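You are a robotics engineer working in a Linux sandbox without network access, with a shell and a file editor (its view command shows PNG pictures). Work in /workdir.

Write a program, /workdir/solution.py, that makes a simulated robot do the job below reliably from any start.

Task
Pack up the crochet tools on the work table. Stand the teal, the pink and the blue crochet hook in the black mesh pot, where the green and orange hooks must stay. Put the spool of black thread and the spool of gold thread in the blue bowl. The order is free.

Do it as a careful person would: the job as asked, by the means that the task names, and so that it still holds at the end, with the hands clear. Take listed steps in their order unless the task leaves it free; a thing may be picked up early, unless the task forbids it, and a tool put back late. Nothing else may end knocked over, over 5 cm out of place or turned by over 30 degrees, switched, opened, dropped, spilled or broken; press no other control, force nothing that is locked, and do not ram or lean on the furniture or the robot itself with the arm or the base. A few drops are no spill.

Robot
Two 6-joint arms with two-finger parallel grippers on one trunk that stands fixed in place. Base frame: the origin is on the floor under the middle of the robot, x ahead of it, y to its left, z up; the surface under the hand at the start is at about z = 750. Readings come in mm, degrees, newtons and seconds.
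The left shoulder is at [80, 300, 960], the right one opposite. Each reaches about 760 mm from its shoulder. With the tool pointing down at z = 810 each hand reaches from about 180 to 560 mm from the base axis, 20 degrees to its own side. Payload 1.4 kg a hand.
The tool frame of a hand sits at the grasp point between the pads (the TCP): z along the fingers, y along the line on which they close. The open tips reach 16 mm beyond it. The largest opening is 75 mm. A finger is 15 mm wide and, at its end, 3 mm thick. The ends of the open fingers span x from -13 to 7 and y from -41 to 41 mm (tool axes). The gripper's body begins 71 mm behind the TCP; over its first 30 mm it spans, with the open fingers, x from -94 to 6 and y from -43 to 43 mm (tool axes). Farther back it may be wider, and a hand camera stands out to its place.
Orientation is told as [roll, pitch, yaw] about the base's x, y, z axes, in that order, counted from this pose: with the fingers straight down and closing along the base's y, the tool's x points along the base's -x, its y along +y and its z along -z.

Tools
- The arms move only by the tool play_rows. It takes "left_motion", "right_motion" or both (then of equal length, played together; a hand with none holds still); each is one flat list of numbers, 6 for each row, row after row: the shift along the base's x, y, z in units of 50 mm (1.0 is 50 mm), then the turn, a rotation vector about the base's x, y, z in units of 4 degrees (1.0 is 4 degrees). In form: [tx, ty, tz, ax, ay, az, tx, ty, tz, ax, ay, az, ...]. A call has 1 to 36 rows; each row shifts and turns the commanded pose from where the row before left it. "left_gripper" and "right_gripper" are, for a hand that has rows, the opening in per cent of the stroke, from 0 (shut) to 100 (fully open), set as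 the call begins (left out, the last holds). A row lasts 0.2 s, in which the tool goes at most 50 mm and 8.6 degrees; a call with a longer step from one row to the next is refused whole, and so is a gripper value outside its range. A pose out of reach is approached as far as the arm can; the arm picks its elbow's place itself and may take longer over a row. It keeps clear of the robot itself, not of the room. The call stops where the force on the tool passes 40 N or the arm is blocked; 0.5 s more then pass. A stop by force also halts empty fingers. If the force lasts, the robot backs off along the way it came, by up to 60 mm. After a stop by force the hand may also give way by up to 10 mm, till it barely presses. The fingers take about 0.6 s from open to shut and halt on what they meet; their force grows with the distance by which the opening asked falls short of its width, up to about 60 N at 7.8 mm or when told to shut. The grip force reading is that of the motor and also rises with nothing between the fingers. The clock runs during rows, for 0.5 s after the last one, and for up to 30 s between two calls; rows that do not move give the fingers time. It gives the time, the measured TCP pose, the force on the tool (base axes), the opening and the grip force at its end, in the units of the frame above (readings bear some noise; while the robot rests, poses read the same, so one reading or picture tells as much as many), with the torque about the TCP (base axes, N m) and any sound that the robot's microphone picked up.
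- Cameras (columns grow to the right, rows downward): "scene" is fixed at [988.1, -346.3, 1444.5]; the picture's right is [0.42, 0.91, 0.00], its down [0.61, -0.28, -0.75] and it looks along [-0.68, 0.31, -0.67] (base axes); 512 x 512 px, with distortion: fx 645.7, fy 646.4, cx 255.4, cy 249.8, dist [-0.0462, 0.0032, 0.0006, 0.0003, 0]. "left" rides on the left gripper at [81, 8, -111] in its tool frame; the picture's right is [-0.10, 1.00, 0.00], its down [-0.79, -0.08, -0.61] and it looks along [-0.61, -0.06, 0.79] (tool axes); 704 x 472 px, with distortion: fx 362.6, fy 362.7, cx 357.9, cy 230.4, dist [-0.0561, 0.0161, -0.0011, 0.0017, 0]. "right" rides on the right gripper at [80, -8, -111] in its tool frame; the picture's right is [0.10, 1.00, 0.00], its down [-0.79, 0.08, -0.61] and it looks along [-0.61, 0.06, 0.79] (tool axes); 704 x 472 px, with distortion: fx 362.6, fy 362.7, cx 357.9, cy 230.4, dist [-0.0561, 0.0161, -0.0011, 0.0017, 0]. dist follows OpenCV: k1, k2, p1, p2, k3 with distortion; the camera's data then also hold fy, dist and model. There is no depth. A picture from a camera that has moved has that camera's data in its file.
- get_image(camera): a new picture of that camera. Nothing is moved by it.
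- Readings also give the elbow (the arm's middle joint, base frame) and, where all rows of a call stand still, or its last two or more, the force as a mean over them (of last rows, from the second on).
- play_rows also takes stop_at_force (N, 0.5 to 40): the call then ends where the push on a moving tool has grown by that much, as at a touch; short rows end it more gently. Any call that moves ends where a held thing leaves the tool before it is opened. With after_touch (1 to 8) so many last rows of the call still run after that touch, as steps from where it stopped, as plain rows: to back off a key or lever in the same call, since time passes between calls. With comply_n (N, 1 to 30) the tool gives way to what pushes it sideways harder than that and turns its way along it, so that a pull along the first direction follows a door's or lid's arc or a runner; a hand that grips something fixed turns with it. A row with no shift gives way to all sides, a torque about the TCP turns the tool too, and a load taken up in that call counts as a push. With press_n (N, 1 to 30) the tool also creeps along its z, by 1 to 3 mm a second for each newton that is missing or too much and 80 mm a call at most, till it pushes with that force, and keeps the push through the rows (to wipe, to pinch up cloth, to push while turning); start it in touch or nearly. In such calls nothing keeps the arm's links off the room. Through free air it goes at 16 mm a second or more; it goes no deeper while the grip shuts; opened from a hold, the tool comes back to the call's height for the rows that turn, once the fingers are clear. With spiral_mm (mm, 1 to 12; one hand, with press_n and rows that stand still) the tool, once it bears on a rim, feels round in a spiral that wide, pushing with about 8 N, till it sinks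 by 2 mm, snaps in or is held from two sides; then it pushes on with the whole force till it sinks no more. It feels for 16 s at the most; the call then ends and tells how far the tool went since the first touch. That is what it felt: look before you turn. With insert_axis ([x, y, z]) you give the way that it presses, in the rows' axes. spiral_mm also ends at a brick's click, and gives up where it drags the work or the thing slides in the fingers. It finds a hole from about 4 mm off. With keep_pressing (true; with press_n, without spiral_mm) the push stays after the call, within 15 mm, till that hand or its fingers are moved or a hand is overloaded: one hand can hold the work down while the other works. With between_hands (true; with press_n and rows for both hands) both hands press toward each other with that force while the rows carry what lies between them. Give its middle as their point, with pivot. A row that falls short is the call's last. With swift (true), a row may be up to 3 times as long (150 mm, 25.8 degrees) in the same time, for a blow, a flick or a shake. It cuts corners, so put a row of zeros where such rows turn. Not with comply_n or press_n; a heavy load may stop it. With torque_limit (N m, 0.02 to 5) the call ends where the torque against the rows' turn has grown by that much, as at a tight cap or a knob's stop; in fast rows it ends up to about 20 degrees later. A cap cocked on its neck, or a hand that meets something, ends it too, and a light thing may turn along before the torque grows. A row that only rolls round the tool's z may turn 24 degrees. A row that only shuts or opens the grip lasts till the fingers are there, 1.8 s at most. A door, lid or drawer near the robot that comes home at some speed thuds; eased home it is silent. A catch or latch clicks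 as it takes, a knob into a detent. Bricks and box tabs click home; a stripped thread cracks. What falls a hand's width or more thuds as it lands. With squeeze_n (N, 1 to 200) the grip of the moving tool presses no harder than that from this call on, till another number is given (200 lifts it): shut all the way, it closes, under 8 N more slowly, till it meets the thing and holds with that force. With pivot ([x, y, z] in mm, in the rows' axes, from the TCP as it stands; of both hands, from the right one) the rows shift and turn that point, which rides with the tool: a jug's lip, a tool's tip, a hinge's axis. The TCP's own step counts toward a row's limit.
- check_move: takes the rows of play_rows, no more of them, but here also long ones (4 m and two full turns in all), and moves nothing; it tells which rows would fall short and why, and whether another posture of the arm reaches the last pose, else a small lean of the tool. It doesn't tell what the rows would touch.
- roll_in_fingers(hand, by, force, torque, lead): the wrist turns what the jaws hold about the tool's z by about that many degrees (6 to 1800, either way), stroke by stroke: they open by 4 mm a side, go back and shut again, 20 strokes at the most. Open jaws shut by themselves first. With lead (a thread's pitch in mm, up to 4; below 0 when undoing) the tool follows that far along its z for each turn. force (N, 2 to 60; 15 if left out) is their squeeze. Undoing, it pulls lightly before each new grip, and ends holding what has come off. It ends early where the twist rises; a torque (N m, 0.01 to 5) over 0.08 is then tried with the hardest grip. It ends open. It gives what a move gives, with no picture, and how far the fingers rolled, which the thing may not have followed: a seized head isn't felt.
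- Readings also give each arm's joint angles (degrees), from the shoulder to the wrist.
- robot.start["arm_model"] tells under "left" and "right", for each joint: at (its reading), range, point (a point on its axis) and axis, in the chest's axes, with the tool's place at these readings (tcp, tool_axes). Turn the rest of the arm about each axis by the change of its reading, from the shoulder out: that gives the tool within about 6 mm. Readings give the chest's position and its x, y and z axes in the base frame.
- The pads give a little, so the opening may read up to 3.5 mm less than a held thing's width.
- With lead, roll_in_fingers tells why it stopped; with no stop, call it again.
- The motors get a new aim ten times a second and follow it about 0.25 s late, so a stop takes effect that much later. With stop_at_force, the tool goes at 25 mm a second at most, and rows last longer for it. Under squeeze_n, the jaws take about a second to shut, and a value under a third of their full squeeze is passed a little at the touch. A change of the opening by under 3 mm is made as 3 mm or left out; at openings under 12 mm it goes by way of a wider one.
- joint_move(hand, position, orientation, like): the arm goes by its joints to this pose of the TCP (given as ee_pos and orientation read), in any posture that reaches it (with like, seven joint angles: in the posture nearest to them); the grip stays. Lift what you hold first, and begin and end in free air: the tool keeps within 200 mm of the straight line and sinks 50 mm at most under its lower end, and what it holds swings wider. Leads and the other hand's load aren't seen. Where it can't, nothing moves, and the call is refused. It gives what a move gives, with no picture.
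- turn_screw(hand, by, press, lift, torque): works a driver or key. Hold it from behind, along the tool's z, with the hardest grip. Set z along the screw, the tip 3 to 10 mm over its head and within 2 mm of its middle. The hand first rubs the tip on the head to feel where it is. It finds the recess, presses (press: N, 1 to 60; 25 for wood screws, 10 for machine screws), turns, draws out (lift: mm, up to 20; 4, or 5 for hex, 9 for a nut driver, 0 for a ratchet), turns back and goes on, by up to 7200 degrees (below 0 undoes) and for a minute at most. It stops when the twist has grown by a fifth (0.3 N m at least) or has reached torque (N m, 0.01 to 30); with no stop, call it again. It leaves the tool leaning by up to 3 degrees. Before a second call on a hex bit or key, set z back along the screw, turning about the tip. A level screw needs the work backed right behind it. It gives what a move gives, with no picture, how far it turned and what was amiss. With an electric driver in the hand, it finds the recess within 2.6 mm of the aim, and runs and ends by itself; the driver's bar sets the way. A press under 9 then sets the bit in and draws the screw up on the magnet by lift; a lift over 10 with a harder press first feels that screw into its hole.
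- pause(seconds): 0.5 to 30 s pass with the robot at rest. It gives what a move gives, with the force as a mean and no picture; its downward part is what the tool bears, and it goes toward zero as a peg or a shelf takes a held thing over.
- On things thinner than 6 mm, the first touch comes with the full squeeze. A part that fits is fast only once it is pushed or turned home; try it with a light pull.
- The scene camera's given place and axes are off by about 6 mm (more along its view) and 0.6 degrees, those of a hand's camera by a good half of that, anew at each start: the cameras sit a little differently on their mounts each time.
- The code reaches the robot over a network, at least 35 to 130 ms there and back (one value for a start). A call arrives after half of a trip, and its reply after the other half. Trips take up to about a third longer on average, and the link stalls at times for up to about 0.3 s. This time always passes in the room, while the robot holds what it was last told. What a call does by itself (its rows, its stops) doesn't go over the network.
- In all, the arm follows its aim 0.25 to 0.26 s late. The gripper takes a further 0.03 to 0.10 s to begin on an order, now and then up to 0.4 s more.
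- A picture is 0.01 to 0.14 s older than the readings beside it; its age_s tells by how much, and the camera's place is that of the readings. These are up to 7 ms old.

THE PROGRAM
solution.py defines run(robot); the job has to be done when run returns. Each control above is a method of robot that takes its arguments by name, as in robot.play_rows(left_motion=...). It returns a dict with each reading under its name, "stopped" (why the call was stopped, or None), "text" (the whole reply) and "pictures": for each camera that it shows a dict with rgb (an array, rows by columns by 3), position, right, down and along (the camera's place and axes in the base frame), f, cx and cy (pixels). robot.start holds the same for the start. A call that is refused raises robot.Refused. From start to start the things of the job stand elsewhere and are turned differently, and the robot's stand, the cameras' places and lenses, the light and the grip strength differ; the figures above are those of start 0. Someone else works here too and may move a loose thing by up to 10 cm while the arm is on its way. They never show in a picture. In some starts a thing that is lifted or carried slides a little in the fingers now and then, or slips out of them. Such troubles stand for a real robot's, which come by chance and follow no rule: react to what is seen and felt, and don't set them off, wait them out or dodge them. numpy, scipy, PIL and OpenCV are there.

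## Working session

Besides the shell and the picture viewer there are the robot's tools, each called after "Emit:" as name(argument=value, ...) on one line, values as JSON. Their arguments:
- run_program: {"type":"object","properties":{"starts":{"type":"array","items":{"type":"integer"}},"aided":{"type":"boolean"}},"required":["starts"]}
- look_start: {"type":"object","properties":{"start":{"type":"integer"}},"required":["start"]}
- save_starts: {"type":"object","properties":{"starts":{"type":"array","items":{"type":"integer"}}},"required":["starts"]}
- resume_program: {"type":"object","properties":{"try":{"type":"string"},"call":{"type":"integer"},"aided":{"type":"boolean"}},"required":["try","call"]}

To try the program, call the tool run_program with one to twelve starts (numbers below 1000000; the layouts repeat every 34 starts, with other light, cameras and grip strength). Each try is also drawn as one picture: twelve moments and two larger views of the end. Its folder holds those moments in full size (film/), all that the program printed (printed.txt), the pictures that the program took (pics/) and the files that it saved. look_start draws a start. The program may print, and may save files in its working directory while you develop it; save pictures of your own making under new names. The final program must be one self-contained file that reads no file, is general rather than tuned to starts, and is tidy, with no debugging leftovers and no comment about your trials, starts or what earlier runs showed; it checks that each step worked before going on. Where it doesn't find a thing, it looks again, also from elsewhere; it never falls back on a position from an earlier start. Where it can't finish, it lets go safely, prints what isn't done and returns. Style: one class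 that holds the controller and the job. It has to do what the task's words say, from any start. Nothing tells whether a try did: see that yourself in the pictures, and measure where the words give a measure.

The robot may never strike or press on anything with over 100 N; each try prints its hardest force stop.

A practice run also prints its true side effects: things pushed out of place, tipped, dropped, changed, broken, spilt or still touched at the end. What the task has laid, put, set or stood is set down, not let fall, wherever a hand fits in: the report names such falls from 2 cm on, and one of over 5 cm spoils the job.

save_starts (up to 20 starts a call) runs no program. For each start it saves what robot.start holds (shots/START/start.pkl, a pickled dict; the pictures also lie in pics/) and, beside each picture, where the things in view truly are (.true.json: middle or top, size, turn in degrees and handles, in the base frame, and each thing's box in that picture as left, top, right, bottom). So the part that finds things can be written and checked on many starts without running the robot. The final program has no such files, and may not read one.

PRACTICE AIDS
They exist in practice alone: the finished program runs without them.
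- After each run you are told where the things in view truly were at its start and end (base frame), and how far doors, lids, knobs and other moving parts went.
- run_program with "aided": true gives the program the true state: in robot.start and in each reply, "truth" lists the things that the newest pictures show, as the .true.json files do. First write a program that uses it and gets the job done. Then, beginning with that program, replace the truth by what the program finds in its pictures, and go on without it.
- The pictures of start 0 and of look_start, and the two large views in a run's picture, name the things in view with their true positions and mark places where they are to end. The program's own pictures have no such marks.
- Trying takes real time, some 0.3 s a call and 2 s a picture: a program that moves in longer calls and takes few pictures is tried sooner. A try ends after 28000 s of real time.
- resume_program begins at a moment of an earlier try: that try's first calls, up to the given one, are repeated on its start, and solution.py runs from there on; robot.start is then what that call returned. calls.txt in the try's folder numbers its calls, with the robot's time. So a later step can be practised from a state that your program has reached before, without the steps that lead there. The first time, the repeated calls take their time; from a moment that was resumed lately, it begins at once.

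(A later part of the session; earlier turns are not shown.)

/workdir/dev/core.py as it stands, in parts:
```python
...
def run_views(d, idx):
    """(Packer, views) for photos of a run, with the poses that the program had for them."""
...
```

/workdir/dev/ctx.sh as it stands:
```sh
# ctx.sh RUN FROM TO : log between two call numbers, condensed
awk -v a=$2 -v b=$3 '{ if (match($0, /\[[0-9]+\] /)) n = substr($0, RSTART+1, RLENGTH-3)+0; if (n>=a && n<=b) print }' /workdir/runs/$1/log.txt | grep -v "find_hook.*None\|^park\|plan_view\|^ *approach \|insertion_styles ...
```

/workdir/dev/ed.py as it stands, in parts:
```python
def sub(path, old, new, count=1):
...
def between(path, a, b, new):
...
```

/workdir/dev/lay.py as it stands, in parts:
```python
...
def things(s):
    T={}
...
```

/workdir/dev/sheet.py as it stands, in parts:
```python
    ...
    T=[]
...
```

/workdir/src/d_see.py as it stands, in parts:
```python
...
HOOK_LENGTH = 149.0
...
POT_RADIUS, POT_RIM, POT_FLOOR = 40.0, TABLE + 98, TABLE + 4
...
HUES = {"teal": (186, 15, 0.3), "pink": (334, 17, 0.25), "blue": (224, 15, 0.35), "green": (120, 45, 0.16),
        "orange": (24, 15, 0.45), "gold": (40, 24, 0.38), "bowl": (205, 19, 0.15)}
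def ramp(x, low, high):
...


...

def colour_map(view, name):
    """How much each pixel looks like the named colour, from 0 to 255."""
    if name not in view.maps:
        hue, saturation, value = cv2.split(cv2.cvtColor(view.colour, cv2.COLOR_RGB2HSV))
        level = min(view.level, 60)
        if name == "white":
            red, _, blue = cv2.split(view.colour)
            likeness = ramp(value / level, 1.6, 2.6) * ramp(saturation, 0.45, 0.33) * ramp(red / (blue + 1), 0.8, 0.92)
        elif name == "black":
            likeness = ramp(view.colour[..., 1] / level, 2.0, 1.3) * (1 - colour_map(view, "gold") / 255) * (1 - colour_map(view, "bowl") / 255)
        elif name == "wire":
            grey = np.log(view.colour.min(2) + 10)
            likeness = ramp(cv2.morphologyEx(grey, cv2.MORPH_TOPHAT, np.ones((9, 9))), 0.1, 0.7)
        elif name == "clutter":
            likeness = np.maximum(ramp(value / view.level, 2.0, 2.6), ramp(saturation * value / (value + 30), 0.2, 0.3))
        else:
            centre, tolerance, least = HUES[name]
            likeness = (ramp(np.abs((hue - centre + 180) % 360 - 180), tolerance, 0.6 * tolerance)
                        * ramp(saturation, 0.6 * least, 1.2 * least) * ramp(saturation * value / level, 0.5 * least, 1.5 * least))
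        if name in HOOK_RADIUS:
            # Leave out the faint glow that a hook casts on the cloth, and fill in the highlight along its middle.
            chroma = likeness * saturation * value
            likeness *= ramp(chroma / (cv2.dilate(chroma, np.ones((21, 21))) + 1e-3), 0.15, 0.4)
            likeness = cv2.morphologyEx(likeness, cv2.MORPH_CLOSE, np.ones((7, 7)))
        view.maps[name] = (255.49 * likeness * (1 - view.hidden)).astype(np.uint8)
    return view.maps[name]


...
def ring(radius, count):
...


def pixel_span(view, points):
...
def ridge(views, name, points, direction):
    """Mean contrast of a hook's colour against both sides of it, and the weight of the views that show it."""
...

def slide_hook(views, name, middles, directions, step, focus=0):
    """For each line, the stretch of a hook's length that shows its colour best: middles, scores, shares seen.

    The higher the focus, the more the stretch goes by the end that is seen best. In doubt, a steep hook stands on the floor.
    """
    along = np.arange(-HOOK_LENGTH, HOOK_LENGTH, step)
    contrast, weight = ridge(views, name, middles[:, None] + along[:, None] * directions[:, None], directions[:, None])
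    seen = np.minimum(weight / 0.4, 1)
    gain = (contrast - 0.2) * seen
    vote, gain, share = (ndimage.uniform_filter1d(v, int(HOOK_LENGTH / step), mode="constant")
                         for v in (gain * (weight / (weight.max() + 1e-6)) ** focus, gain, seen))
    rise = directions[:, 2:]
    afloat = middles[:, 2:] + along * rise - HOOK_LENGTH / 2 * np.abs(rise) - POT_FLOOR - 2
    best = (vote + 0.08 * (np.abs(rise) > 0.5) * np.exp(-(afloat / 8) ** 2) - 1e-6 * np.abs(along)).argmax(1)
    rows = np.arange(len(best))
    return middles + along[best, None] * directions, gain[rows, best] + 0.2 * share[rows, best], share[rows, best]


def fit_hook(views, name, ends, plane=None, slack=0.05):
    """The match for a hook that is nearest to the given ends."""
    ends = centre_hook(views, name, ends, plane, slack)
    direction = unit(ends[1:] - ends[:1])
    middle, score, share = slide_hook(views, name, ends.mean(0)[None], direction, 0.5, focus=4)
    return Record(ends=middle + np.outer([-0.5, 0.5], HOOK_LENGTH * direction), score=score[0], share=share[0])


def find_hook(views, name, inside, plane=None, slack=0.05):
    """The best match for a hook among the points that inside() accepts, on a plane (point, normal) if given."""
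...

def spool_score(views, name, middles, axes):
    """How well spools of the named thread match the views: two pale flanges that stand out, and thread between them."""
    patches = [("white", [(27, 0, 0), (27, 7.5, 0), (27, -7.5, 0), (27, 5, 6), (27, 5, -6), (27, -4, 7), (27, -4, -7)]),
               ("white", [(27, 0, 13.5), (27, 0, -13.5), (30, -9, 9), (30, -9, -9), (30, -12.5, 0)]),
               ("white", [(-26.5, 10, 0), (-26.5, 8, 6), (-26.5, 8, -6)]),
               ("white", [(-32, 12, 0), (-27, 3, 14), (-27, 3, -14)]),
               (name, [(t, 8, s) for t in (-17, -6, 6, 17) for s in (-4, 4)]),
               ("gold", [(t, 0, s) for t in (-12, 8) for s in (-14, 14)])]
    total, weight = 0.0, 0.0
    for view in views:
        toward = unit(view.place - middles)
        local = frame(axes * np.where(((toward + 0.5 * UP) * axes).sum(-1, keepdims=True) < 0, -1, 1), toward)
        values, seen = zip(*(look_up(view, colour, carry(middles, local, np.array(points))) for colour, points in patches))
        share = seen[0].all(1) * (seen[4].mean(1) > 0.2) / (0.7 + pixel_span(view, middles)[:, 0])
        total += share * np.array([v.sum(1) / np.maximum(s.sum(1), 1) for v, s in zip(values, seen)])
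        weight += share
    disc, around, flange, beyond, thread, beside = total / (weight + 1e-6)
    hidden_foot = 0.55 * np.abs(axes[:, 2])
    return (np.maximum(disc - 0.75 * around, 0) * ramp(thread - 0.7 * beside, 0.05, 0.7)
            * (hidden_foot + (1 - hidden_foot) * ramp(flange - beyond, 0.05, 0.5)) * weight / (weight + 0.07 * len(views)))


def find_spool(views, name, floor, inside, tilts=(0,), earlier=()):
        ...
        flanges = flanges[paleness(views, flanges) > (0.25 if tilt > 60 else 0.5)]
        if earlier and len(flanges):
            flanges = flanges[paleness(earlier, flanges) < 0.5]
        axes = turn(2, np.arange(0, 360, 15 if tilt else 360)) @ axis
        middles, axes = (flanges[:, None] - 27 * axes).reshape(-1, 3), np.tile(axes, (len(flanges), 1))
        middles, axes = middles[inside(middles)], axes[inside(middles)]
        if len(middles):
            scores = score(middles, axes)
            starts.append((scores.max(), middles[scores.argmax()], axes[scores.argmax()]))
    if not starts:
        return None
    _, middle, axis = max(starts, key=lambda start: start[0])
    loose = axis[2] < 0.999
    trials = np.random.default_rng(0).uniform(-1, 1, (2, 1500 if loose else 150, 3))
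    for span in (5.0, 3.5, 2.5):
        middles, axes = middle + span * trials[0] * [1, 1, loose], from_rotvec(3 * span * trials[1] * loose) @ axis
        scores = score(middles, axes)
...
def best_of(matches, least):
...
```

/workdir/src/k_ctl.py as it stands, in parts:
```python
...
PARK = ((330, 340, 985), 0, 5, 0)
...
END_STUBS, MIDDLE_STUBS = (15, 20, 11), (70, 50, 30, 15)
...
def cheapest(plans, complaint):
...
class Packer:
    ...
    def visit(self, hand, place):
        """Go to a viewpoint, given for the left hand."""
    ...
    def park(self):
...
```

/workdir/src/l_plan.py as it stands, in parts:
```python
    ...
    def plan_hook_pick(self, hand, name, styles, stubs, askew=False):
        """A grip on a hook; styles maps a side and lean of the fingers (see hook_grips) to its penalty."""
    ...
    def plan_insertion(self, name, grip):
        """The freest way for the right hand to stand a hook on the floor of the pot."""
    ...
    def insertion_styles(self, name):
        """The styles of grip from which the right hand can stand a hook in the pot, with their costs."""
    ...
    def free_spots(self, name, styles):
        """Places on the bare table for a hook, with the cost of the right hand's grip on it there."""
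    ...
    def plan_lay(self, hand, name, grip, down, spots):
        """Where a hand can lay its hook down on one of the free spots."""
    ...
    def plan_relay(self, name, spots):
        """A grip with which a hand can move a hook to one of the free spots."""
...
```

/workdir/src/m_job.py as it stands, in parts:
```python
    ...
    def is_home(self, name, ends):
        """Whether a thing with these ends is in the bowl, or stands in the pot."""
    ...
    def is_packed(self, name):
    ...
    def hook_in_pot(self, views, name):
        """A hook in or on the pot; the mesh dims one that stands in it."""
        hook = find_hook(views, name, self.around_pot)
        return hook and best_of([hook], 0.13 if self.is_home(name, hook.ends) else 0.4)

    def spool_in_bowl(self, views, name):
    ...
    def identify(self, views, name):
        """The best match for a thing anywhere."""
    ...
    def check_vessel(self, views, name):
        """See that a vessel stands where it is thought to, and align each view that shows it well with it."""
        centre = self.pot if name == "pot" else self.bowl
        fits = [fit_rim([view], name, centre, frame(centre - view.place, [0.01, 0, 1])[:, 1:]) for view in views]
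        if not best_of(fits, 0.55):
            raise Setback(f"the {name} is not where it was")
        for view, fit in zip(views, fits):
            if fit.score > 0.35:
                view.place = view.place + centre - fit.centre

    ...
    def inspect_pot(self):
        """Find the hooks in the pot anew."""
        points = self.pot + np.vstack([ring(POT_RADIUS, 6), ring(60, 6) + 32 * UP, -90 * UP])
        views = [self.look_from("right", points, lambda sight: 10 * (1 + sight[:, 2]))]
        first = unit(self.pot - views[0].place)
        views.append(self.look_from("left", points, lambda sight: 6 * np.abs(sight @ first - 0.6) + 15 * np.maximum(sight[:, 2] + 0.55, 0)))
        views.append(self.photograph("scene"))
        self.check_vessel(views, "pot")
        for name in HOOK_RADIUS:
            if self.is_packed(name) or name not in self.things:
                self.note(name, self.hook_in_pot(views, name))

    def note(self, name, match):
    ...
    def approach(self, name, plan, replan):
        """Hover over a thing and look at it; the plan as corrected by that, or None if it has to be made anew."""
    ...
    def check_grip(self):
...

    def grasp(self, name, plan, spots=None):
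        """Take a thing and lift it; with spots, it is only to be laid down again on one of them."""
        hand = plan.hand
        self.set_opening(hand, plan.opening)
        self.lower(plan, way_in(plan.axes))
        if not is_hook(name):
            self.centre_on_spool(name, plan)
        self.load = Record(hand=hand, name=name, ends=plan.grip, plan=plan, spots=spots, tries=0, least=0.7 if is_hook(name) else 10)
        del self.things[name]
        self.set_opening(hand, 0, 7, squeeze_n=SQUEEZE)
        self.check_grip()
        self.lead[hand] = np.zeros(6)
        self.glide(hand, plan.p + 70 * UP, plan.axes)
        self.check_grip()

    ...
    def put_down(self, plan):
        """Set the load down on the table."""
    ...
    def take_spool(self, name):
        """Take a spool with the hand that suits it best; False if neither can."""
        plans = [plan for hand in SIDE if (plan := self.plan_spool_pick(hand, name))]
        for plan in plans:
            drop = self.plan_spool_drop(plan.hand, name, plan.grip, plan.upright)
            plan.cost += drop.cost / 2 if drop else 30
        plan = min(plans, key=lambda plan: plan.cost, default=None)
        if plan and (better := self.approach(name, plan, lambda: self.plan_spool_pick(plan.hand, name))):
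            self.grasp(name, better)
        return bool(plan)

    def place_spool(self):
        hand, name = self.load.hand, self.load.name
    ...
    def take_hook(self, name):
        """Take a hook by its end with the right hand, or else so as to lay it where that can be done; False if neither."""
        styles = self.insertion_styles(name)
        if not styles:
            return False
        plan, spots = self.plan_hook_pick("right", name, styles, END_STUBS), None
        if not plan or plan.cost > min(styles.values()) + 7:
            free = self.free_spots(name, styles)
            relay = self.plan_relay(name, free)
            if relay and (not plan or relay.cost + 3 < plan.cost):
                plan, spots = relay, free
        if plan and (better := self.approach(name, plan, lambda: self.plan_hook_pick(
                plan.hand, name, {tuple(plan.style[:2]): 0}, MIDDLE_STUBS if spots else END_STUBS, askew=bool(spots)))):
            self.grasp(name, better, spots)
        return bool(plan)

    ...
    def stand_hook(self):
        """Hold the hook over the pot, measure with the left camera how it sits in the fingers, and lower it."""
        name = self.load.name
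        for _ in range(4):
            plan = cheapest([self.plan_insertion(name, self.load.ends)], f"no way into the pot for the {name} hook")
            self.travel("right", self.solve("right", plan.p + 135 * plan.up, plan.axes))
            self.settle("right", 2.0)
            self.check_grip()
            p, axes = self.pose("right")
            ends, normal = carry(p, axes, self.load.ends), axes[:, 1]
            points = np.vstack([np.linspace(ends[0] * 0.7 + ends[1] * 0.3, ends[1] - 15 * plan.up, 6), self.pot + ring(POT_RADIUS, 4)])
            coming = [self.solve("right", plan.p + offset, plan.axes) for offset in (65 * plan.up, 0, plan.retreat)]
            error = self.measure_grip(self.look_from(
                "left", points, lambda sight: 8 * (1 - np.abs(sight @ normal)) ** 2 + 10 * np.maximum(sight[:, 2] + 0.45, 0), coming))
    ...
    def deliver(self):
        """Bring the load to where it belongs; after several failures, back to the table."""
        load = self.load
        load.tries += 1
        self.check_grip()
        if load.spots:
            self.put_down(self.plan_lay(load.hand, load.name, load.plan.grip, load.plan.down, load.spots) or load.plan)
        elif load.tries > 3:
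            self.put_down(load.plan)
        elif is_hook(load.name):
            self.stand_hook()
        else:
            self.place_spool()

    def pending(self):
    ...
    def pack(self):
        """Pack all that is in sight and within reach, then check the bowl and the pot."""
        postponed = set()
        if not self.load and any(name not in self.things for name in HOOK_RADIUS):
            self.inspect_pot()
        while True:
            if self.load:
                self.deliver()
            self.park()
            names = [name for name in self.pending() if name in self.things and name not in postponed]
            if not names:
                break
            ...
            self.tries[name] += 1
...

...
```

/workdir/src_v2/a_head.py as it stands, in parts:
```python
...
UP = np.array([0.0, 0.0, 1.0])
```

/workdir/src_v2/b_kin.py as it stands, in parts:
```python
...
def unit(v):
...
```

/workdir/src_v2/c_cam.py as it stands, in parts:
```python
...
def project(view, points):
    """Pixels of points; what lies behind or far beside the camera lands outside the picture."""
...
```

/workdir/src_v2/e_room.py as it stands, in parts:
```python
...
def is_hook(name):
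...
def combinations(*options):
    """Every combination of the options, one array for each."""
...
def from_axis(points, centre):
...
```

```bash
cd /workdir && sh dev/ctx.sh 024_start26 84 305 | grep -v "travel\|glide\|settle\|set_open\|plan_" | grep "teal\|photo\|inspect\|!!!\|stand_hook" | head -70
```

```text
[84] take_hook teal
 [84] approach teal <right p[514.7,14.2,767.4] hd90 pit30 yt0 c6.3 opening=28.00 style=[-1.,30.,3.6]>
  [88] photo #27 right
  find_hook teal -> <ends=[515.4,0.4,752.,515.8,149.4,752.] score=0.92 share=0.97>
 [88] grasp teal <right p[515.5,13.,767.4] hd90 pit30 yt0 c2.3 opening=28.00 style=[-1.,30.,0.]> None
take_hook teal -> True
[96] stand_hook 
 [99] photo #28 left
 [100] photo #29 scene
 find_hook teal 2.50 -> <ends=[585.8,-263.7,892.9,575.,-235.5,1038.8] score=0.76 share=0.78>
 [105] photo #30 left
 [106] photo #31 scene
 find_hook teal 2.50 -> <ends=[591.5,-273.2,830.5,580.5,-245.7,976.5] score=0.76 share=0.82>
 [111] inspect_pot 
  [114] photo #32 right
  [116] photo #33 left
  [117] photo #34 scene
  find_hook teal -> <ends=[605.3,-218.,879.8,600.3,-301.2,756.3] score=0.59 share=1.00>
  [123] photo #35 right
  [126] photo #36 right
[133] stand_hook 
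 [139] photo #37 left
 [140] photo #38 scene
 [146] photo #39 left
 [147] photo #40 scene
 [152] inspect_pot 
  [155] photo #41 right
  [157] photo #42 left
  [158] photo #43 scene
  find_hook teal -> <ends=[601.6,-300.7,755.8,612.2,-217.7,879.1] score=0.24 share=1.00>
  [162] photo #44 left
  [179] photo #45 right
[186] stand_hook 
 [190] photo #46 left
 [191] photo #47 scene
 [195] photo #48 left
 [196] photo #49 scene
 [201] inspect_pot 
  [204] photo #50 right
  [206] photo #51 left
  [207] photo #52 scene
[209] inspect_bowl right
 [211] photo #53 right
 [212] photo #54 scene
[212] inspect_pot 
 [214] photo #55 right
 [216] photo #56 left
 [217] photo #57 scene
 identify teal -> <ends=[600.8,-301.6,755.9,612.6,-217.1,878.1] score=0.16 share=1.00>
[252] inspect_bowl right
 [254] photo #73 right
 [255] photo #74 scene
[255] inspect_pot 
 [257] photo #75 right
 [259] photo #76 left
 [260] photo #77 scene
 identify teal -> <ends=[602.3,-301.2,755.5,611.7,-216.5,877.8] score=0.14 share=1.00>
[295] inspect_bowl right
 [297] photo #93 right
 [298] photo #94 scene
[298] inspect_pot 
 [300] photo #95 right
 [302] photo #96 left
 [303] photo #97 scene
```

```bash
cd /workdir/dev && cat > t29.py <<'E'
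# t29.py RUN:idx,.. name cx,cy,cz half scale : crops round a point, picture and colour map
from core import *
from sheet import sheet
d,idx=sys.argv[1].split(':'); name=sys.argv[2]; c=np.array(eval(sys.argv[3]),float); R=float(sys.argv[4])
m,vs=run_views(d,list(map(int,idx.split(','))))
a=[];b=[]
for v in vs:
    cm=colour_map(v,name); u=project(v,c); h=R/pixel_span(v,c)[0]
    M=np.array([[140/h,0,140-u[0]*140/h],[0,140/h,140-u[1]*140/h]])
    a.append(cv2.warpAffine(np.clip(v.colour*1.5,0,255).astype(np.uint8),M,(280,280))); b.append(cv2.warpAffine(np.dstack([cm,cm,np.maximum(cm,v.hidden*90)]),M,(280,280)))
cv2.imwrite('o.png',np.vstack([np.hstack(a),np.hstack(b)])[...,::-1])
E
python t29.py 024_start26:32,33,34,50,51,52 teal 620,-270,830 85
```

```text
(no output)
```

View /workdir/dev/o.png

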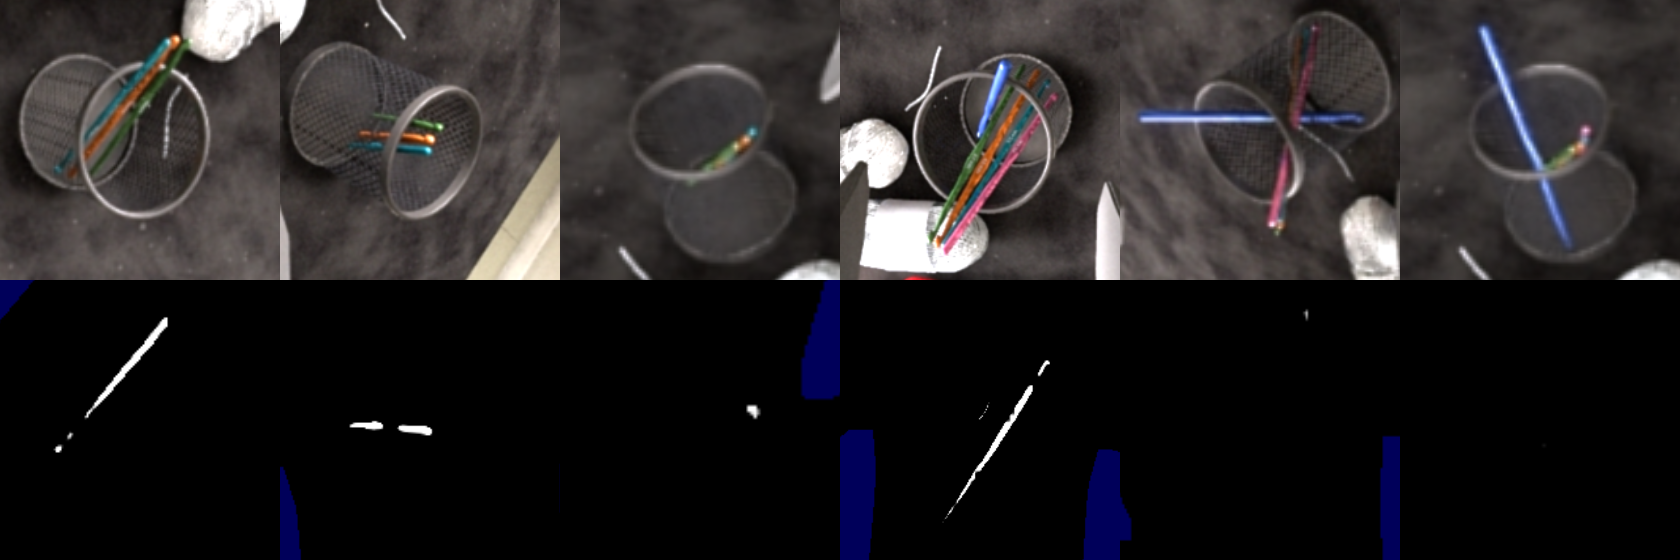

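```bash
cd /workdir && sh dev/ctx.sh 024_start28 107 124; echo ...; sh dev/ctx.sh 024_start28 250 268 | grep -v "travel\|settle\|fit_rim"; echo ...; sh dev/ctx.sh 024_start28 318 331; echo ...;  sh dev/ctx.sh 024_start28 420 432 | grep -v "travel\|settle\|fit_rim"
```

```text
[107] take_hook teal
 plan_hook_pick right teal -> <right p[436.5,-151.4,766.7] hd90 pit12 yt0 c2.4 opening=28.00 style=[1.,12.,1.1]>
 [107] approach teal <right p[436.5,-151.4,766.7] hd90 pit12 yt0 c2.4 opening=28.00 style=[1.,12.,1.1]>
  [108] travel right -> at[437.1,-152.3,837.7] err[0.6,-0.8,1.] w74.9 g0
  [109] photo #28 right
  find_hook teal -> <ends=[436.3,-14.8,752.,436.4,-163.8,752.] score=0.62 share=0.63>
  plan_hook_pick right teal {1.0,12.0:0} -> <right p[436.4,-148.3,766.7] hd90 pit12 yt0 c1.2 opening=28.00 style=[1.,12.,0.]>
 [109] grasp teal <right p[436.4,-148.3,766.7] hd90 pit12 yt0 c1.2 opening=28.00 style=[1.,12.,0.]> None
  [110] set_opening right 28.00 -> at[436.8,-152.2,837.] err[0.3,-0.7,0.3] w28.5 g0
  [111] glide right [436.4,-148.3,790.7] -> at[437.3,-148.7,791.8] err[0.9,-0.5,1.1] w28.5 g0
  [112] glide right [436.4,-148.3,778.7] -> at[436.,-148.2,778.2] err[-0.4,0.1,-0.5] w28.5 g0
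  [113] glide right [436.4,-148.3,764.7] -> at[436.1,-147.6,766.4] err[-0.3,0.7,1.7] w28.5 g0
  [114] glide right [436.4,-148.3,761.7] -> at[436.1,-147.5,766.2] err[-0.3,0.8,4.5] w28.5 g0
  [115] set_opening right 0 7 -> at[437.7,-146.7,766.2] err[1.3,1.6,4.6] w2.6 g25
  [116] glide right [436.4,-148.3,836.7] -> at[435.2,-147.2,834.2] err[-1.1,1.1,-2.5] w2.6 g25
take_hook teal -> True
[116] stand_hook 
 plan_insertion teal [-18.2,0.,11.1,127.5,0.,42.1] -> <right p[633.3,-174.9,889.5] hd-12 pit71 yt9 c1.1 up=[0.1,-0.2,1.] gap=10.41>
 [117] travel right -> at[644.1,-200.8,1024.6] err[0.1,-0.2,3.] w2.6 g25
 [118] settle right 2.00 -> at[644.5,-200.8,1022.6] err[0.5,-0.2,1.] w2.6 g25
 [119] travel left -> at[591.9,-11.1,1018.5] err[1.8,1.,1.8] w20.5 g0
 [120] set_opening left 75.00 -> at[592.,-11.4,1018.7] err[1.9,0.7,2.] w74.6 g0
 [121] photo #29 left
 [122] photo #30 scene
 fit_rim pot [619.3,-170.7,848.] [0.,-1.,-0.6,-0.,0.8,0.] -> <centre=[620.,-171.1,848.5] score=0.79>
 fit_rim pot [619.3,-170.7,848.] [-0.2,1.,0.8,0.3,0.6,-0.] -> <centre=[619.5,-170.1,848.3] score=0.74>
 find_hook teal 2.50 -> <ends=[665.4,-218.1,1091.9,653.6,-189.8,946.] score=0.48 share=0.74>
 measure_grip  -> [-56.7,0.,-11.2]
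 plan_insertion teal [-75.,0.,0.3,70.9,0.,31.] -> None
!!! [122] stand_hook: no way into the pot for the teal hook
[122] recover 
 [124] travel left -> at[331.9,339.8,985.2] err[2.,-0.2,0.2] w74.6 g0
...
 [250] glide right [585.7,-175.3,1001.3] -> at[586.,-175.4,997.1] err[0.4,-0.,-4.1] w3.2 g25
 [252] glide right [586.4,-178.8,968.5] -> at[586.8,-178.2,970.1] err[0.4,0.5,1.6] w3.2 g24
 [253] photo #79 left
 [254] photo #80 scene
 find_hook pink 2.50 -> <ends=[592.9,-167.8,904.7,598.3,-177.3,756.1] score=0.48 share=0.96>
 measure_grip  -> [-65.4,-0.8,41.4]
 [255] glide right [587.1,-182.4,933.7] -> at[586.8,-183.1,937.8] err[-0.3,-0.6,4.2] w3.2 g25
 [256] glide right [587.6,-185.1,907.8] -> at[588.7,-185.,908.2] err[1.1,0.2,0.4] w3.2 g24
 [257] glide right [587.9,-186.6,893.9] -> at[588.4,-187.8,893.2] err[0.5,-1.2,-0.6] w3.2 g25
 [257] release 24 [-7.8,-26.,35.9]
  [258] set_opening right 24 5 -> at[587.3,-187.8,891.8] err[-0.6,-1.2,-2.1] w24.3 g0
  [259] glide right [580.1,-212.6,929.8] -> at[579.5,-212.7,921.5] err[-0.6,-0.1,-8.2] w24.3 g0
 [259] inspect_pot 
  [261] set_opening right 75.00 -> at[528.2,-208.7,1036.] err[0.1,-0.4,-1.2] w74.9 g0
  [262] photo #81 right
  [264] photo #82 left
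  [265] photo #83 scene
  find_hook green -> <ends=[623.7,-117.5,878.,629.2,-202.3,755.6] score=0.64 share=1.00>
  find_hook orange -> <ends=[613.4,-204.8,755.9,618.8,-117.,876.1] score=0.69 share=1.00>
!!! [265] stand_hook: the pink hook is not seen standing in the pot
[265] recover 
...
[318] take_hook blue
 plan_hook_pick right blue -> <right p[464.3,76.1,767.3] hd75 pit30 yt0 c6.3 opening=28.00 style=[-1.,30.,5.3]>
 [318] approach blue <right p[464.3,76.1,767.3] hd75 pit30 yt0 c6.3 opening=28.00 style=[-1.,30.,5.3]>
  [319] travel right -> at[464.,75.1,840.] err[-0.3,-0.9,2.7] w74.9 g0
  [320] photo #100 right
  find_hook blue -> <ends=[461.,61.6,753.,497.8,205.9,753.] score=0.81 share=0.96>
  plan_hook_pick right blue {-1.0,30.0:0} -> <right p[464.1,73.7,767.4] hd76 pit30 yt0 c1.0 opening=28.00 style=[-1.,30.,0.]>
 [320] grasp blue <right p[464.1,73.7,767.4] hd76 pit30 yt0 c1.0 opening=28.00 style=[-1.,30.,0.]> None
  [321] set_opening right 28.00 -> at[465.6,77.3,839.2] err[1.3,1.3,1.9] w28.2 g0
  [322] glide right [464.1,73.7,791.4] -> at[461.8,72.8,792.5] err[-2.3,-0.9,1.2] w28.2 g0
  [323] glide right [464.1,73.7,779.4] -> at[461.2,72.5,777.1] err[-2.8,-1.2,-2.2] w28.2 g0
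  [324] settle right 2.50 2 -> at[465.8,74.3,778.4] err[1.8,0.6,-0.9] w28.2 g0
  [325] glide right [464.1,73.7,765.4] -> at[465.5,74.4,768.] err[1.5,0.7,2.7] w28.2 g0
  [326] glide right [464.1,73.7,762.4] -> at[465.4,74.,766.4] err[1.3,0.3,4.1] w28.2 g1
  [327] glide right [464.1,73.7,759.4] -> at[465.4,74.,766.2] err[1.4,0.3,6.9] w28.2 g0
  [328] set_opening right 0 7 -> at[466.8,76.,766.4] err[2.8,2.3,7.1] w4.5 g25
  [329] glide right [464.1,73.7,837.4] -> at[461.9,72.2,832.1] err[-2.1,-1.5,-5.2] w4.5 g25
take_hook blue -> True
[329] stand_hook 
 plan_insertion blue [18.1,0.,6.2,-111.,0.,80.7] -> <right p[627.5,-166.9,892.7] hd70 pit50 yt7 c4.3 up=[-0.1,0.2,1.] gap=6.03>
!!! [330] play: the right arm's move was cut short (stopped in row 5 (right hand): the held thing left the tool; the commanded pose is now the measured one)
[330] recover 
...
 [420] glide right [584.,-163.8,930.] -> at[584.,-163.4,928.8] err[0.1,0.4,-1.1] w4.5 g25
 [421] glide right [586.,-170.5,905.] -> at[585.5,-170.7,905.4] err[-0.5,-0.2,0.5] w4.5 g25
 [422] glide right [587.1,-174.1,891.5] -> at[586.8,-173.9,890.8] err[-0.2,0.2,-0.6] w4.5 g25
 [422] release 24 [-8.9,-25.3,36.1]
  [423] set_opening right 24 5 -> at[586.8,-174.,890.8] err[-0.2,0.1,-0.6] w24.3 g0
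  [424] glide right [578.2,-199.4,927.6] -> at[578.9,-199.3,921.5] err[0.7,0.1,-6.] w24.3 g0
 [424] inspect_pot 
  [426] set_opening right 75.00 -> at[571.3,-216.8,978.4] err[-0.8,0.7,0.1] w74.9 g0
  [427] photo #129 right
  [429] photo #130 left
  [430] photo #131 scene
  find_hook teal -> <ends=[641.7,-179.6,755.8,623.5,-121.1,891.6] score=0.63 share=1.00>
  find_hook pink -> <ends=[596.2,-179.6,755.8,617.6,-120.8,891.] score=0.68 share=1.00>
  find_hook green -> <ends=[628.6,-202.6,755.7,622.9,-117.1,877.7] score=0.65 share=1.00>
  find_hook orange -> <ends=[613.4,-203.9,756.1,617.9,-116.6,876.7] score=0.70 share=1.00>
!!! [430] stand_hook: the blue hook is not seen standing in the pot
[430] recover 
```

```bash
cd /workdir/dev && python t29.py 024_start28:29,30 teal 645,-190,950 130 && cp o.png o1.png && python t29.py 024_start28:81,82,83 pink 620,-170,830 85 && cp o.png o2.png && python t29.py 024_start28:129,130,131 blue 620,-170,830 85 && python -c "
import cv2,numpy as np
a,b,c=[cv2.imread(f) for f in ('o1.png','o2.png','o.png')]
cv2.imwrite('o.png',np.hstack([a,b,c])[:, :][::1])
im=cv2.imread('o.png'); cv2.imwrite('o.png',cv2.resize(im,None,fx=0.8,fy=0.8))"
```

```text
(no output)
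```

View /workdir/dev/o.png

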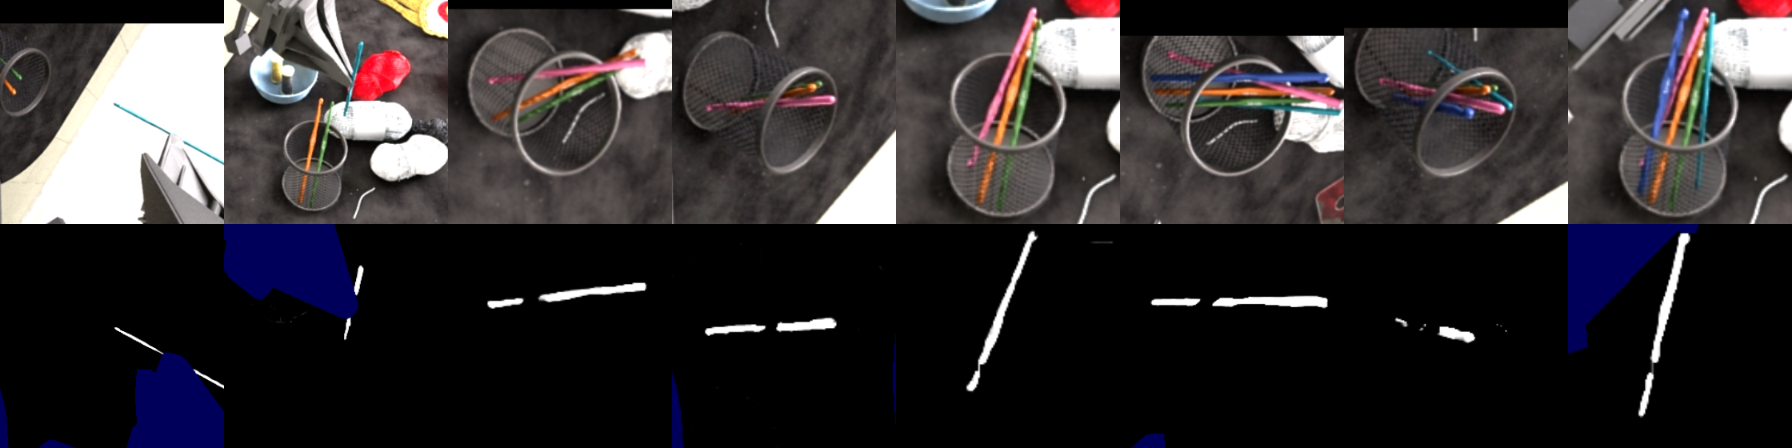

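```bash
cd /workdir && sh dev/ctx.sh 024_start27 262 273; echo ...; sh dev/ctx.sh 024_start27 308 319 ; echo ...; sh dev/ctx.sh 024_start27 452 466 | grep -v "travel\|settle"
```

```text
[262] take_hook pink
 plan_hook_pick right pink -> <right p[458.4,-215.7,766.7] hd88 pit12 yt0 c2.3 opening=28.00 style=[1.,12.,1.2]>
 [262] approach pink <right p[458.4,-215.7,766.7] hd88 pit12 yt0 c2.3 opening=28.00 style=[1.,12.,1.2]>
  [263] set_opening right 75.00 -> at[329.2,-340.,984.4] err[-0.7,0.,-0.6] w75.0 g0
  [264] travel right -> at[460.,-216.4,837.8] err[1.7,-0.7,1.1] w75.0 g0
  [265] photo #86 right
  find_hook pink -> <ends=[462.2,-83.,752.2,458.6,-231.9,752.2] score=0.67 share=0.67>
  plan_hook_pick right pink {1.0,12.0:0} -> <right p[458.9,-216.4,766.7] hd89 pit12 yt0 c1.1 opening=28.00 style=[1.,12.,0.]>
 [265] grasp pink <right p[458.9,-216.4,766.7] hd89 pit12 yt0 c1.1 opening=28.00 style=[1.,12.,0.]> None
  [266] set_opening right 28.00 -> at[460.4,-216.1,837.4] err[2.1,-0.4,0.7] w28.0 g0
  [267] glide right [458.9,-216.4,790.7] -> at[457.5,-216.4,790.1] err[-1.4,0.,-0.6] w28.0 g0
  [268] glide right [458.9,-216.4,778.7] -> at[458.,-216.,778.8] err[-0.9,0.4,0.1] w28.0 g0
  [269] glide right [458.9,-216.4,764.7] -> at[458.7,-216.5,766.3] err[-0.1,-0.1,1.6] w28.0 g0
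  [270] glide right [458.9,-216.4,761.7] -> at[458.7,-216.2,766.1] err[-0.1,0.2,4.4] w28.0 g0
  [271] set_opening right 0 7 -> at[459.4,-214.9,765.9] err[0.6,1.5,4.3] w3.5 g29
!!! [272] play: the right arm's move was cut short (stopped in row 9 (right hand): the held thing left the tool; the commanded pose is now the measured one)
[272] recover 
...
[310] take_stock 
 fit_rim bowl [564.,-87.5,796.] [1.,0.,0.,1.,0.,0.] -> <centre=[567.7,-82.3,796.] score=0.74>
 fit_rim pot [670.5,-216.5,848.] [1.,0.,0.,1.,0.,0.] -> <centre=[671.9,-217.2,848.] score=0.76>
 identify gold -> <ends=[554.2,-73.3,754.,554.2,-73.3,810.] score=0.54>
 identify black -> <ends=[580.3,-88.7,754.,580.3,-88.7,810.] score=0.44>
 identify teal -> <ends=[515.1,97.,752.,588.2,226.8,752.] score=0.78 share=1.00>
 identify pink -> <ends=[458.,-236.4,752.2,460.4,-87.4,752.2] score=0.98 share=1.00>
 identify blue -> <ends=[457.7,134.7,753.,537.7,9.,753.] score=0.87 share=1.00>
 identify green -> <ends=[681.6,-248.7,756.,673.7,-163.8,878.2] score=0.46 share=1.00>
 identify orange -> <ends=[658.6,-165.7,878.6,666.1,-249.8,755.8] score=0.81 share=1.00>
[310] take_hook pink
 plan_hook_pick right pink -> <right p[458.3,-220.9,766.7] hd89 pit12 yt0 c2.3 opening=28.00 style=[1.,12.,1.2]>
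 [310] approach pink <right p[458.3,-220.9,766.7] hd89 pit12 yt0 c2.3 opening=28.00 style=[1.,12.,1.2]>
  [311] travel right -> at[459.9,-221.1,836.7] err[1.7,-0.2,0.1] w75.0 g0
  [312] photo #102 right
  find_hook pink -> <ends=[460.3,-89.,752.2,458.4,-238.,752.2] score=0.67 share=0.67>
  plan_hook_pick right pink {1.0,12.0:0} -> <right p[458.6,-222.5,766.7] hd89 pit12 yt0 c1.1 opening=28.00 style=[1.,12.,0.]>
 [312] grasp pink <right p[458.6,-222.5,766.7] hd89 pit12 yt0 c1.1 opening=28.00 style=[1.,12.,0.]> None
  [313] set_opening right 28.00 -> at[460.5,-220.3,837.1] err[2.3,0.6,0.5] w27.5 g0
  [314] glide right [458.6,-222.5,790.7] -> at[457.3,-222.6,791.2] err[-1.2,-0.1,0.6] w27.5 g0
  [315] glide right [458.6,-222.5,778.7] -> at[457.8,-223.2,779.6] err[-0.8,-0.6,0.9] w27.5 g0
  [316] glide right [458.6,-222.5,764.7] -> at[458.,-223.3,766.2] err[-0.6,-0.7,1.5] w27.5 g0
  [317] glide right [458.6,-222.5,761.7] -> at[458.,-223.2,766.] err[-0.6,-0.6,4.3] w27.5 g0
  [318] set_opening right 0 7 -> at[459.1,-222.7,766.] err[0.6,-0.1,4.3] w0.0 g42
!!! [318] check_grip: the pink hook is not between the fingers
[318] recover 
...
  [452] glide right [500.5,-290.7,836.7] -> at[498.9,-290.8,832.1] err[-1.6,-0.1,-4.6] w3.5 g29
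take_hook pink -> True
[452] stand_hook 
 plan_insertion pink [-18.2,0.,11.,127.6,0.,41.9] -> <right p[684.2,-208.8,889.8] hd43 pit70 yt-8 c1.7 up=[0.,0.2,1.] gap=8.79>
 [457] photo #136 left
 [458] photo #137 scene
 fit_rim pot [671.4,-216.7,848.] [0.3,-0.9,-0.5,-0.5,0.8,0.] -> <centre=[673.2,-215.6,847.9] score=0.61>
 fit_rim pot [671.4,-216.7,848.] [0.,-1.,-0.7,-0.1,0.7,0.] -> <centre=[672.2,-216.8,848.2] score=0.55>
 find_hook pink 2.50 -> <ends=[693.7,-168.3,1029.,694.6,-196.8,882.7] score=0.74 share=0.81>
 measure_grip  -> [4.6,1.4,3.5]
 [459] glide right [683.5,-185.7,1012.9] -> at[683.3,-185.,1009.2] err[-0.2,0.7,-3.6] w3.5 g29
 [460] glide right [683.5,-188.2,1001.1] -> at[684.2,-189.2,1003.] err[0.7,-1.,1.8] w3.5 g29
 [463] glide right [683.5,-195.,968.9] -> at[683.7,-195.4,973.] err[0.2,-0.5,4.2] w3.5 g28
 [464] photo #138 left
 [465] photo #139 scene
 fit_rim pot [671.4,-216.7,848.] [0.3,-0.9,-0.5,-0.5,0.8,0.] -> <centre=[673.2,-215.6,848.] score=0.54>
 fit_rim pot [671.4,-216.7,848.] [0.,-1.,-0.7,-0.1,0.7,0.] -> <centre=[672.1,-216.7,848.] score=0.52>
!!! [465] check_vessel: the pot is not where it was
[465] recover 
```

```bash
cd /workdir/dev && cat > p1.py <<'E'
from ed import *
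sub(D,'''            likeness = cv2.morphologyEx(likeness, cv2.MORPH_CLOSE, np.ones((7, 7)))
''','''            likeness = cv2.morphologyEx(np.maximum(likeness, thin_line(view, name)), cv2.MORPH_CLOSE, np.ones((7, 7)))
''')
sub(D,'''def colour_map(view, name):''','''def hue_likeness(hue, name, extra=0):
    centre, tolerance, _ = HUES[name]
    return ramp(np.abs((hue - centre + 180) % 360 - 180) - extra, tolerance, 0.6 * tolerance)


def thin_line(view, name):
    """A thin hook pales in front of something bright; there it is told by how it differs from its background."""
    behind = cv2.medianBlur(np.minimum(view.colour, 255).astype(np.uint8), 13)
    change = view.colour - behind
    pale = (behind.min(2) > 1.5 * view.level) & (np.ptp(behind, axis=2) < 0.3 * behind.max(2))
    hue = cv2.cvtColor(change + 255, cv2.COLOR_RGB2HSV)[..., 0]
    return pale * hue_likeness(hue, name, 6) * ramp(np.minimum(np.ptp(change, axis=2), -change.min(2)), 16, 30)


def colour_map(view, name):''')
sub(D,'''            centre, tolerance, least = HUES[name]
            likeness = (ramp(np.abs((hue - centre + 180) % 360 - 180), tolerance, 0.6 * tolerance)
                        * ramp(saturation, 0.6 * least, 1.2 * least) * ramp(saturation * value / level, 0.5 * least, 1.5 * least))
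''','''            least = HUES[name][2]
            likeness = hue_likeness(hue, name) * ramp(saturation / least, 0.6, 1.2) * ramp(saturation * value / level / least, 0.5, 1.5)
''')
sub(D,'def slide_hook(views, name, middles, directions, step, focus=0):','def slide_hook(views, name, middles, directions, step, focus=0, resting=False):')
sub(D,'In doubt, a steep hook stands on the floor.','In doubt, a resting hook stands on the floor.')
sub(D,'0.08 * (np.abs(rise) > 0.5) *','0.08 * resting * (np.abs(rise) > 0.5) *')
sub(D,'direction, 0.5, focus=4)','direction, 0.5, focus=4, resting=not plane)')
sub(D,'''def spool_score(''','''def find_leaning_hook(views, name, pot):
    """The best match for a hook that stands at the edge of the pot's floor and leans on its rim; one view is enough for it."""
    feet, rests = combinations(pot + ring(POT_RADIUS - 5, 60) + UP * (POT_FLOOR + 2 - POT_RIM), pot + ring(POT_RADIUS - 4, 60))
    directions = unit(rests - feet)[:, None]
    points = feet[:, None] + np.linspace(0, HOOK_LENGTH, 20)[:, None] * directions
    return fit_hook(views, name, points[ridge(views, name, points, directions)[0].mean(1).argmax(), [0, -1]])


def spool_score(''')
sub(D,'starts.append((scores.max(), middles','starts.append((scores.max() * (1 if tilt else 1.25), middles')
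sub(J,'''        hook = find_hook(views, name, self.around_pot)
        return hook and best_of([hook], 0.13 if self.is_home(name, hook.ends) else 0.4)
''','''        hooks = [find_hook(views, name, self.around_pot), find_leaning_hook(views, name, self.pot)]
        return best_of([hook for hook in hooks if hook and (hook.score > 0.4 or self.is_home(name, hook.ends))], 0.13)
''')
sub(J,'''            if self.is_packed(name) or name not in self.things:
                self.note(name, self.hook_in_pot(views, name))
''','''            if name not in self.things or from_axis(self.things[name].mean(0), self.pot) < POT_RADIUS + 10:
                self.note(name, self.identify(views, name))
''')
sub(J,'''        if not best_of(fits, 0.55):''','''        if all(fit.score < 0.35 + 0.025 * min(np.linalg.norm(fit.centre - centre), 8) for fit in fits):''')
sub(J,'''    def grasp(self, name, plan, spots=None):
        """Take a thing and lift it; with spots, it is only to be laid down again on one of them."""''','''    def grasp(self, name, plan, relay=False):
        """Take a thing and lift it; with relay, it is only to be laid down where it can be taken better."""''')
sub(J,'plan=plan, spots=spots, tries=0','plan=plan, relay=relay, tries=0')
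between(J,'        plan, spots = self.plan_hook_pick("right"','        return bool(plan)\n\n    def measure_grip','''        plan, relay = self.plan_hook_pick("right", name, styles, END_STUBS), False
        if not plan or plan.cost > min(styles.values()) + 7:
            other = self.plan_relay(name, self.free_spots(name, styles))
            if other and (not plan or other.cost + 3 < plan.cost):
                plan, relay = other, True
        if plan and (better := self.approach(name, plan, lambda: self.plan_hook_pick(
                plan.hand, name, {tuple(plan.style[:2]): 0}, MIDDLE_STUBS if relay else END_STUBS, askew=relay))):
            self.grasp(name, better, relay)
''')
E
cat ed.py; python p1.py; grep -n "return bool(plan)" -B12 -A3 ../src/m_job.py | tail -22
```

```text
def sub(path, old, new, count=1):
    path='/workdir/src/'+path if '/' not in path else path
    s=open(path).read()
    assert old in s, (path, old[:70])
    open(path,'w').write(s.replace(old,new,count))
def between(path, a, b, new):
    path='/workdir/src/'+path if '/' not in path else path
    s=open(path).read(); i=s.index(a); j=s.index(b,i) if b else len(s)
    open(path,'w').write(s[:i]+new+s[j:])
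B,C,D,E,K,P,J='b_kin.py c_cam.py d_see.py e_room.py k_ctl.py l_plan.py m_job.py'.split()
246-            self.grasp(name, better)
247:        return bool(plan)
248-
249-    def place_spool(self):
250-        hand, name = self.load.hand, self.load.name
--
265-        """Take a hook by its end with the right hand, or else so as to lay it where that can be done; False if neither."""
266-        styles = self.insertion_styles(name)
267-        if not styles:
268-            return False
269-        plan, relay = self.plan_hook_pick("right", name, styles, END_STUBS), False
270-        if not plan or plan.cost > min(styles.values()) + 7:
271-            other = self.plan_relay(name, self.free_spots(name, styles))
272-            if other and (not plan or other.cost + 3 < plan.cost):
273-                plan, relay = other, True
274-        if plan and (better := self.approach(name, plan, lambda: self.plan_hook_pick(
275-                plan.hand, name, {tuple(plan.style[:2]): 0}, MIDDLE_STUBS if relay else END_STUBS, askew=relay))):
276-            self.grasp(name, better, relay)
277:        return bool(plan)
278-
279-    def measure_grip(self, view):
280-        """Find how the hook sits between the fingers; gives how far its tip is from where it was thought to be."""
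```

```bash
cd /workdir/dev && cat > p2.py <<'E'
from ed import *
sub(J,'''            plan = cheapest([self.plan_insertion(name, self.load.ends)], f"no way into the pot for the {name} hook")
''','''            plan = self.plan_insertion(name, self.load.ends)
            if not plan:
                self.load.relay = True
                return
''')
sub(J,'''        """Bring the load to where it belongs; after several failures, back to the table."""
        load = self.load
        load.tries += 1
        self.check_grip()
        if load.spots:
            self.put_down(self.plan_lay(load.hand, load.name, load.plan.grip, load.plan.down, load.spots) or load.plan)
        elif load.tries > 3:
            self.put_down(load.plan)
        elif is_hook(load.name):
            self.stand_hook()
        else:
            self.place_spool()
''','''        """Bring the load to where it belongs; for a new grip or after several failures, back to the table."""
        load = self.load
        load.tries += 1
        self.check_grip()
        if load.tries <= 3 and not load.relay:
            self.stand_hook() if is_hook(load.name) else self.place_spool()
        elif is_hook(load.name):
            spots = self.free_spots(load.name, self.insertion_styles(load.name))
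            self.put_down(self.plan_lay(load.hand, load.name, load.ends, load.plan.down, spots) or load.plan)
        else:
            self.put_down(load.plan)
''')
sub(J,'''            self.stand_hook() if is_hook(load.name) else self.place_spool()
''','''            (self.stand_hook if is_hook(load.name) else self.place_spool)()
''')
sub(J,'''            if self.load:
                self.deliver()
            self.park()
''','''            while self.load:
                self.deliver()
                self.visit("left", PARK)
            self.park()
''')
E
python p2.py; cat t26.py
```

```text
# re-run the pot and bowl inspections and the in-hand measurements of runs with the present code
from core import *
import re,time
np.set_printoptions(precision=0)
for d in sys.argv[1:]:
    L=open(f'/workdir/runs/{d}/log.txt').read().split('\n'); out=[]
    for k,l in enumerate(L):
        if 'inspect_pot' in l or 'inspect_bowl' in l:
            pot='pot' in l; idx=[int(x) for x in re.findall(r'photo #(\d+)','\n'.join(L[k:k+16]))][:3 if pot else 2]
            m,views=run_views(d,idx); m.things=dict(m.things)
            try: m.check_vessel(views,'pot' if pot else 'bowl')
            except Setback as e: out.append(f'[{idx[0]} {e}]'); continue
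            r=[]
            if pot:
                for n in HOOK_RADIUS:
                    if m.is_packed(n) or n not in m.things:
                        h=m.hook_in_pot(views,n); r.append(f'{n[0]}-' if not h else f"{n[0]}{100*h.score:.0f}"+('' if m.is_home(n,h.ends) else '!')+('' if abs(h.ends[:,2].min()-756)<5 else f'z{h.ends[:,2].min():.0f}'))
            else:
                names=[n for n in SPOOLS[::-1] if m.is_packed(n) or n not in m.things]
                for n in names: m.things.pop(n,None)
                for n in names:
                    h=m.spool_in_bowl(views,n); m.note(n,h); r.append(f'{n[0].upper()}-' if not h else f"{n[0].upper()}{100*h.score:.0f}/{np.degrees(np.arccos(min(1,abs(unit(h.ends[1]-h.ends[0])[2])))):.0f}")
            out.append(f'[{idx[0]} '+' '.join(r)+']')
    print(d,*out,flush=True)
```

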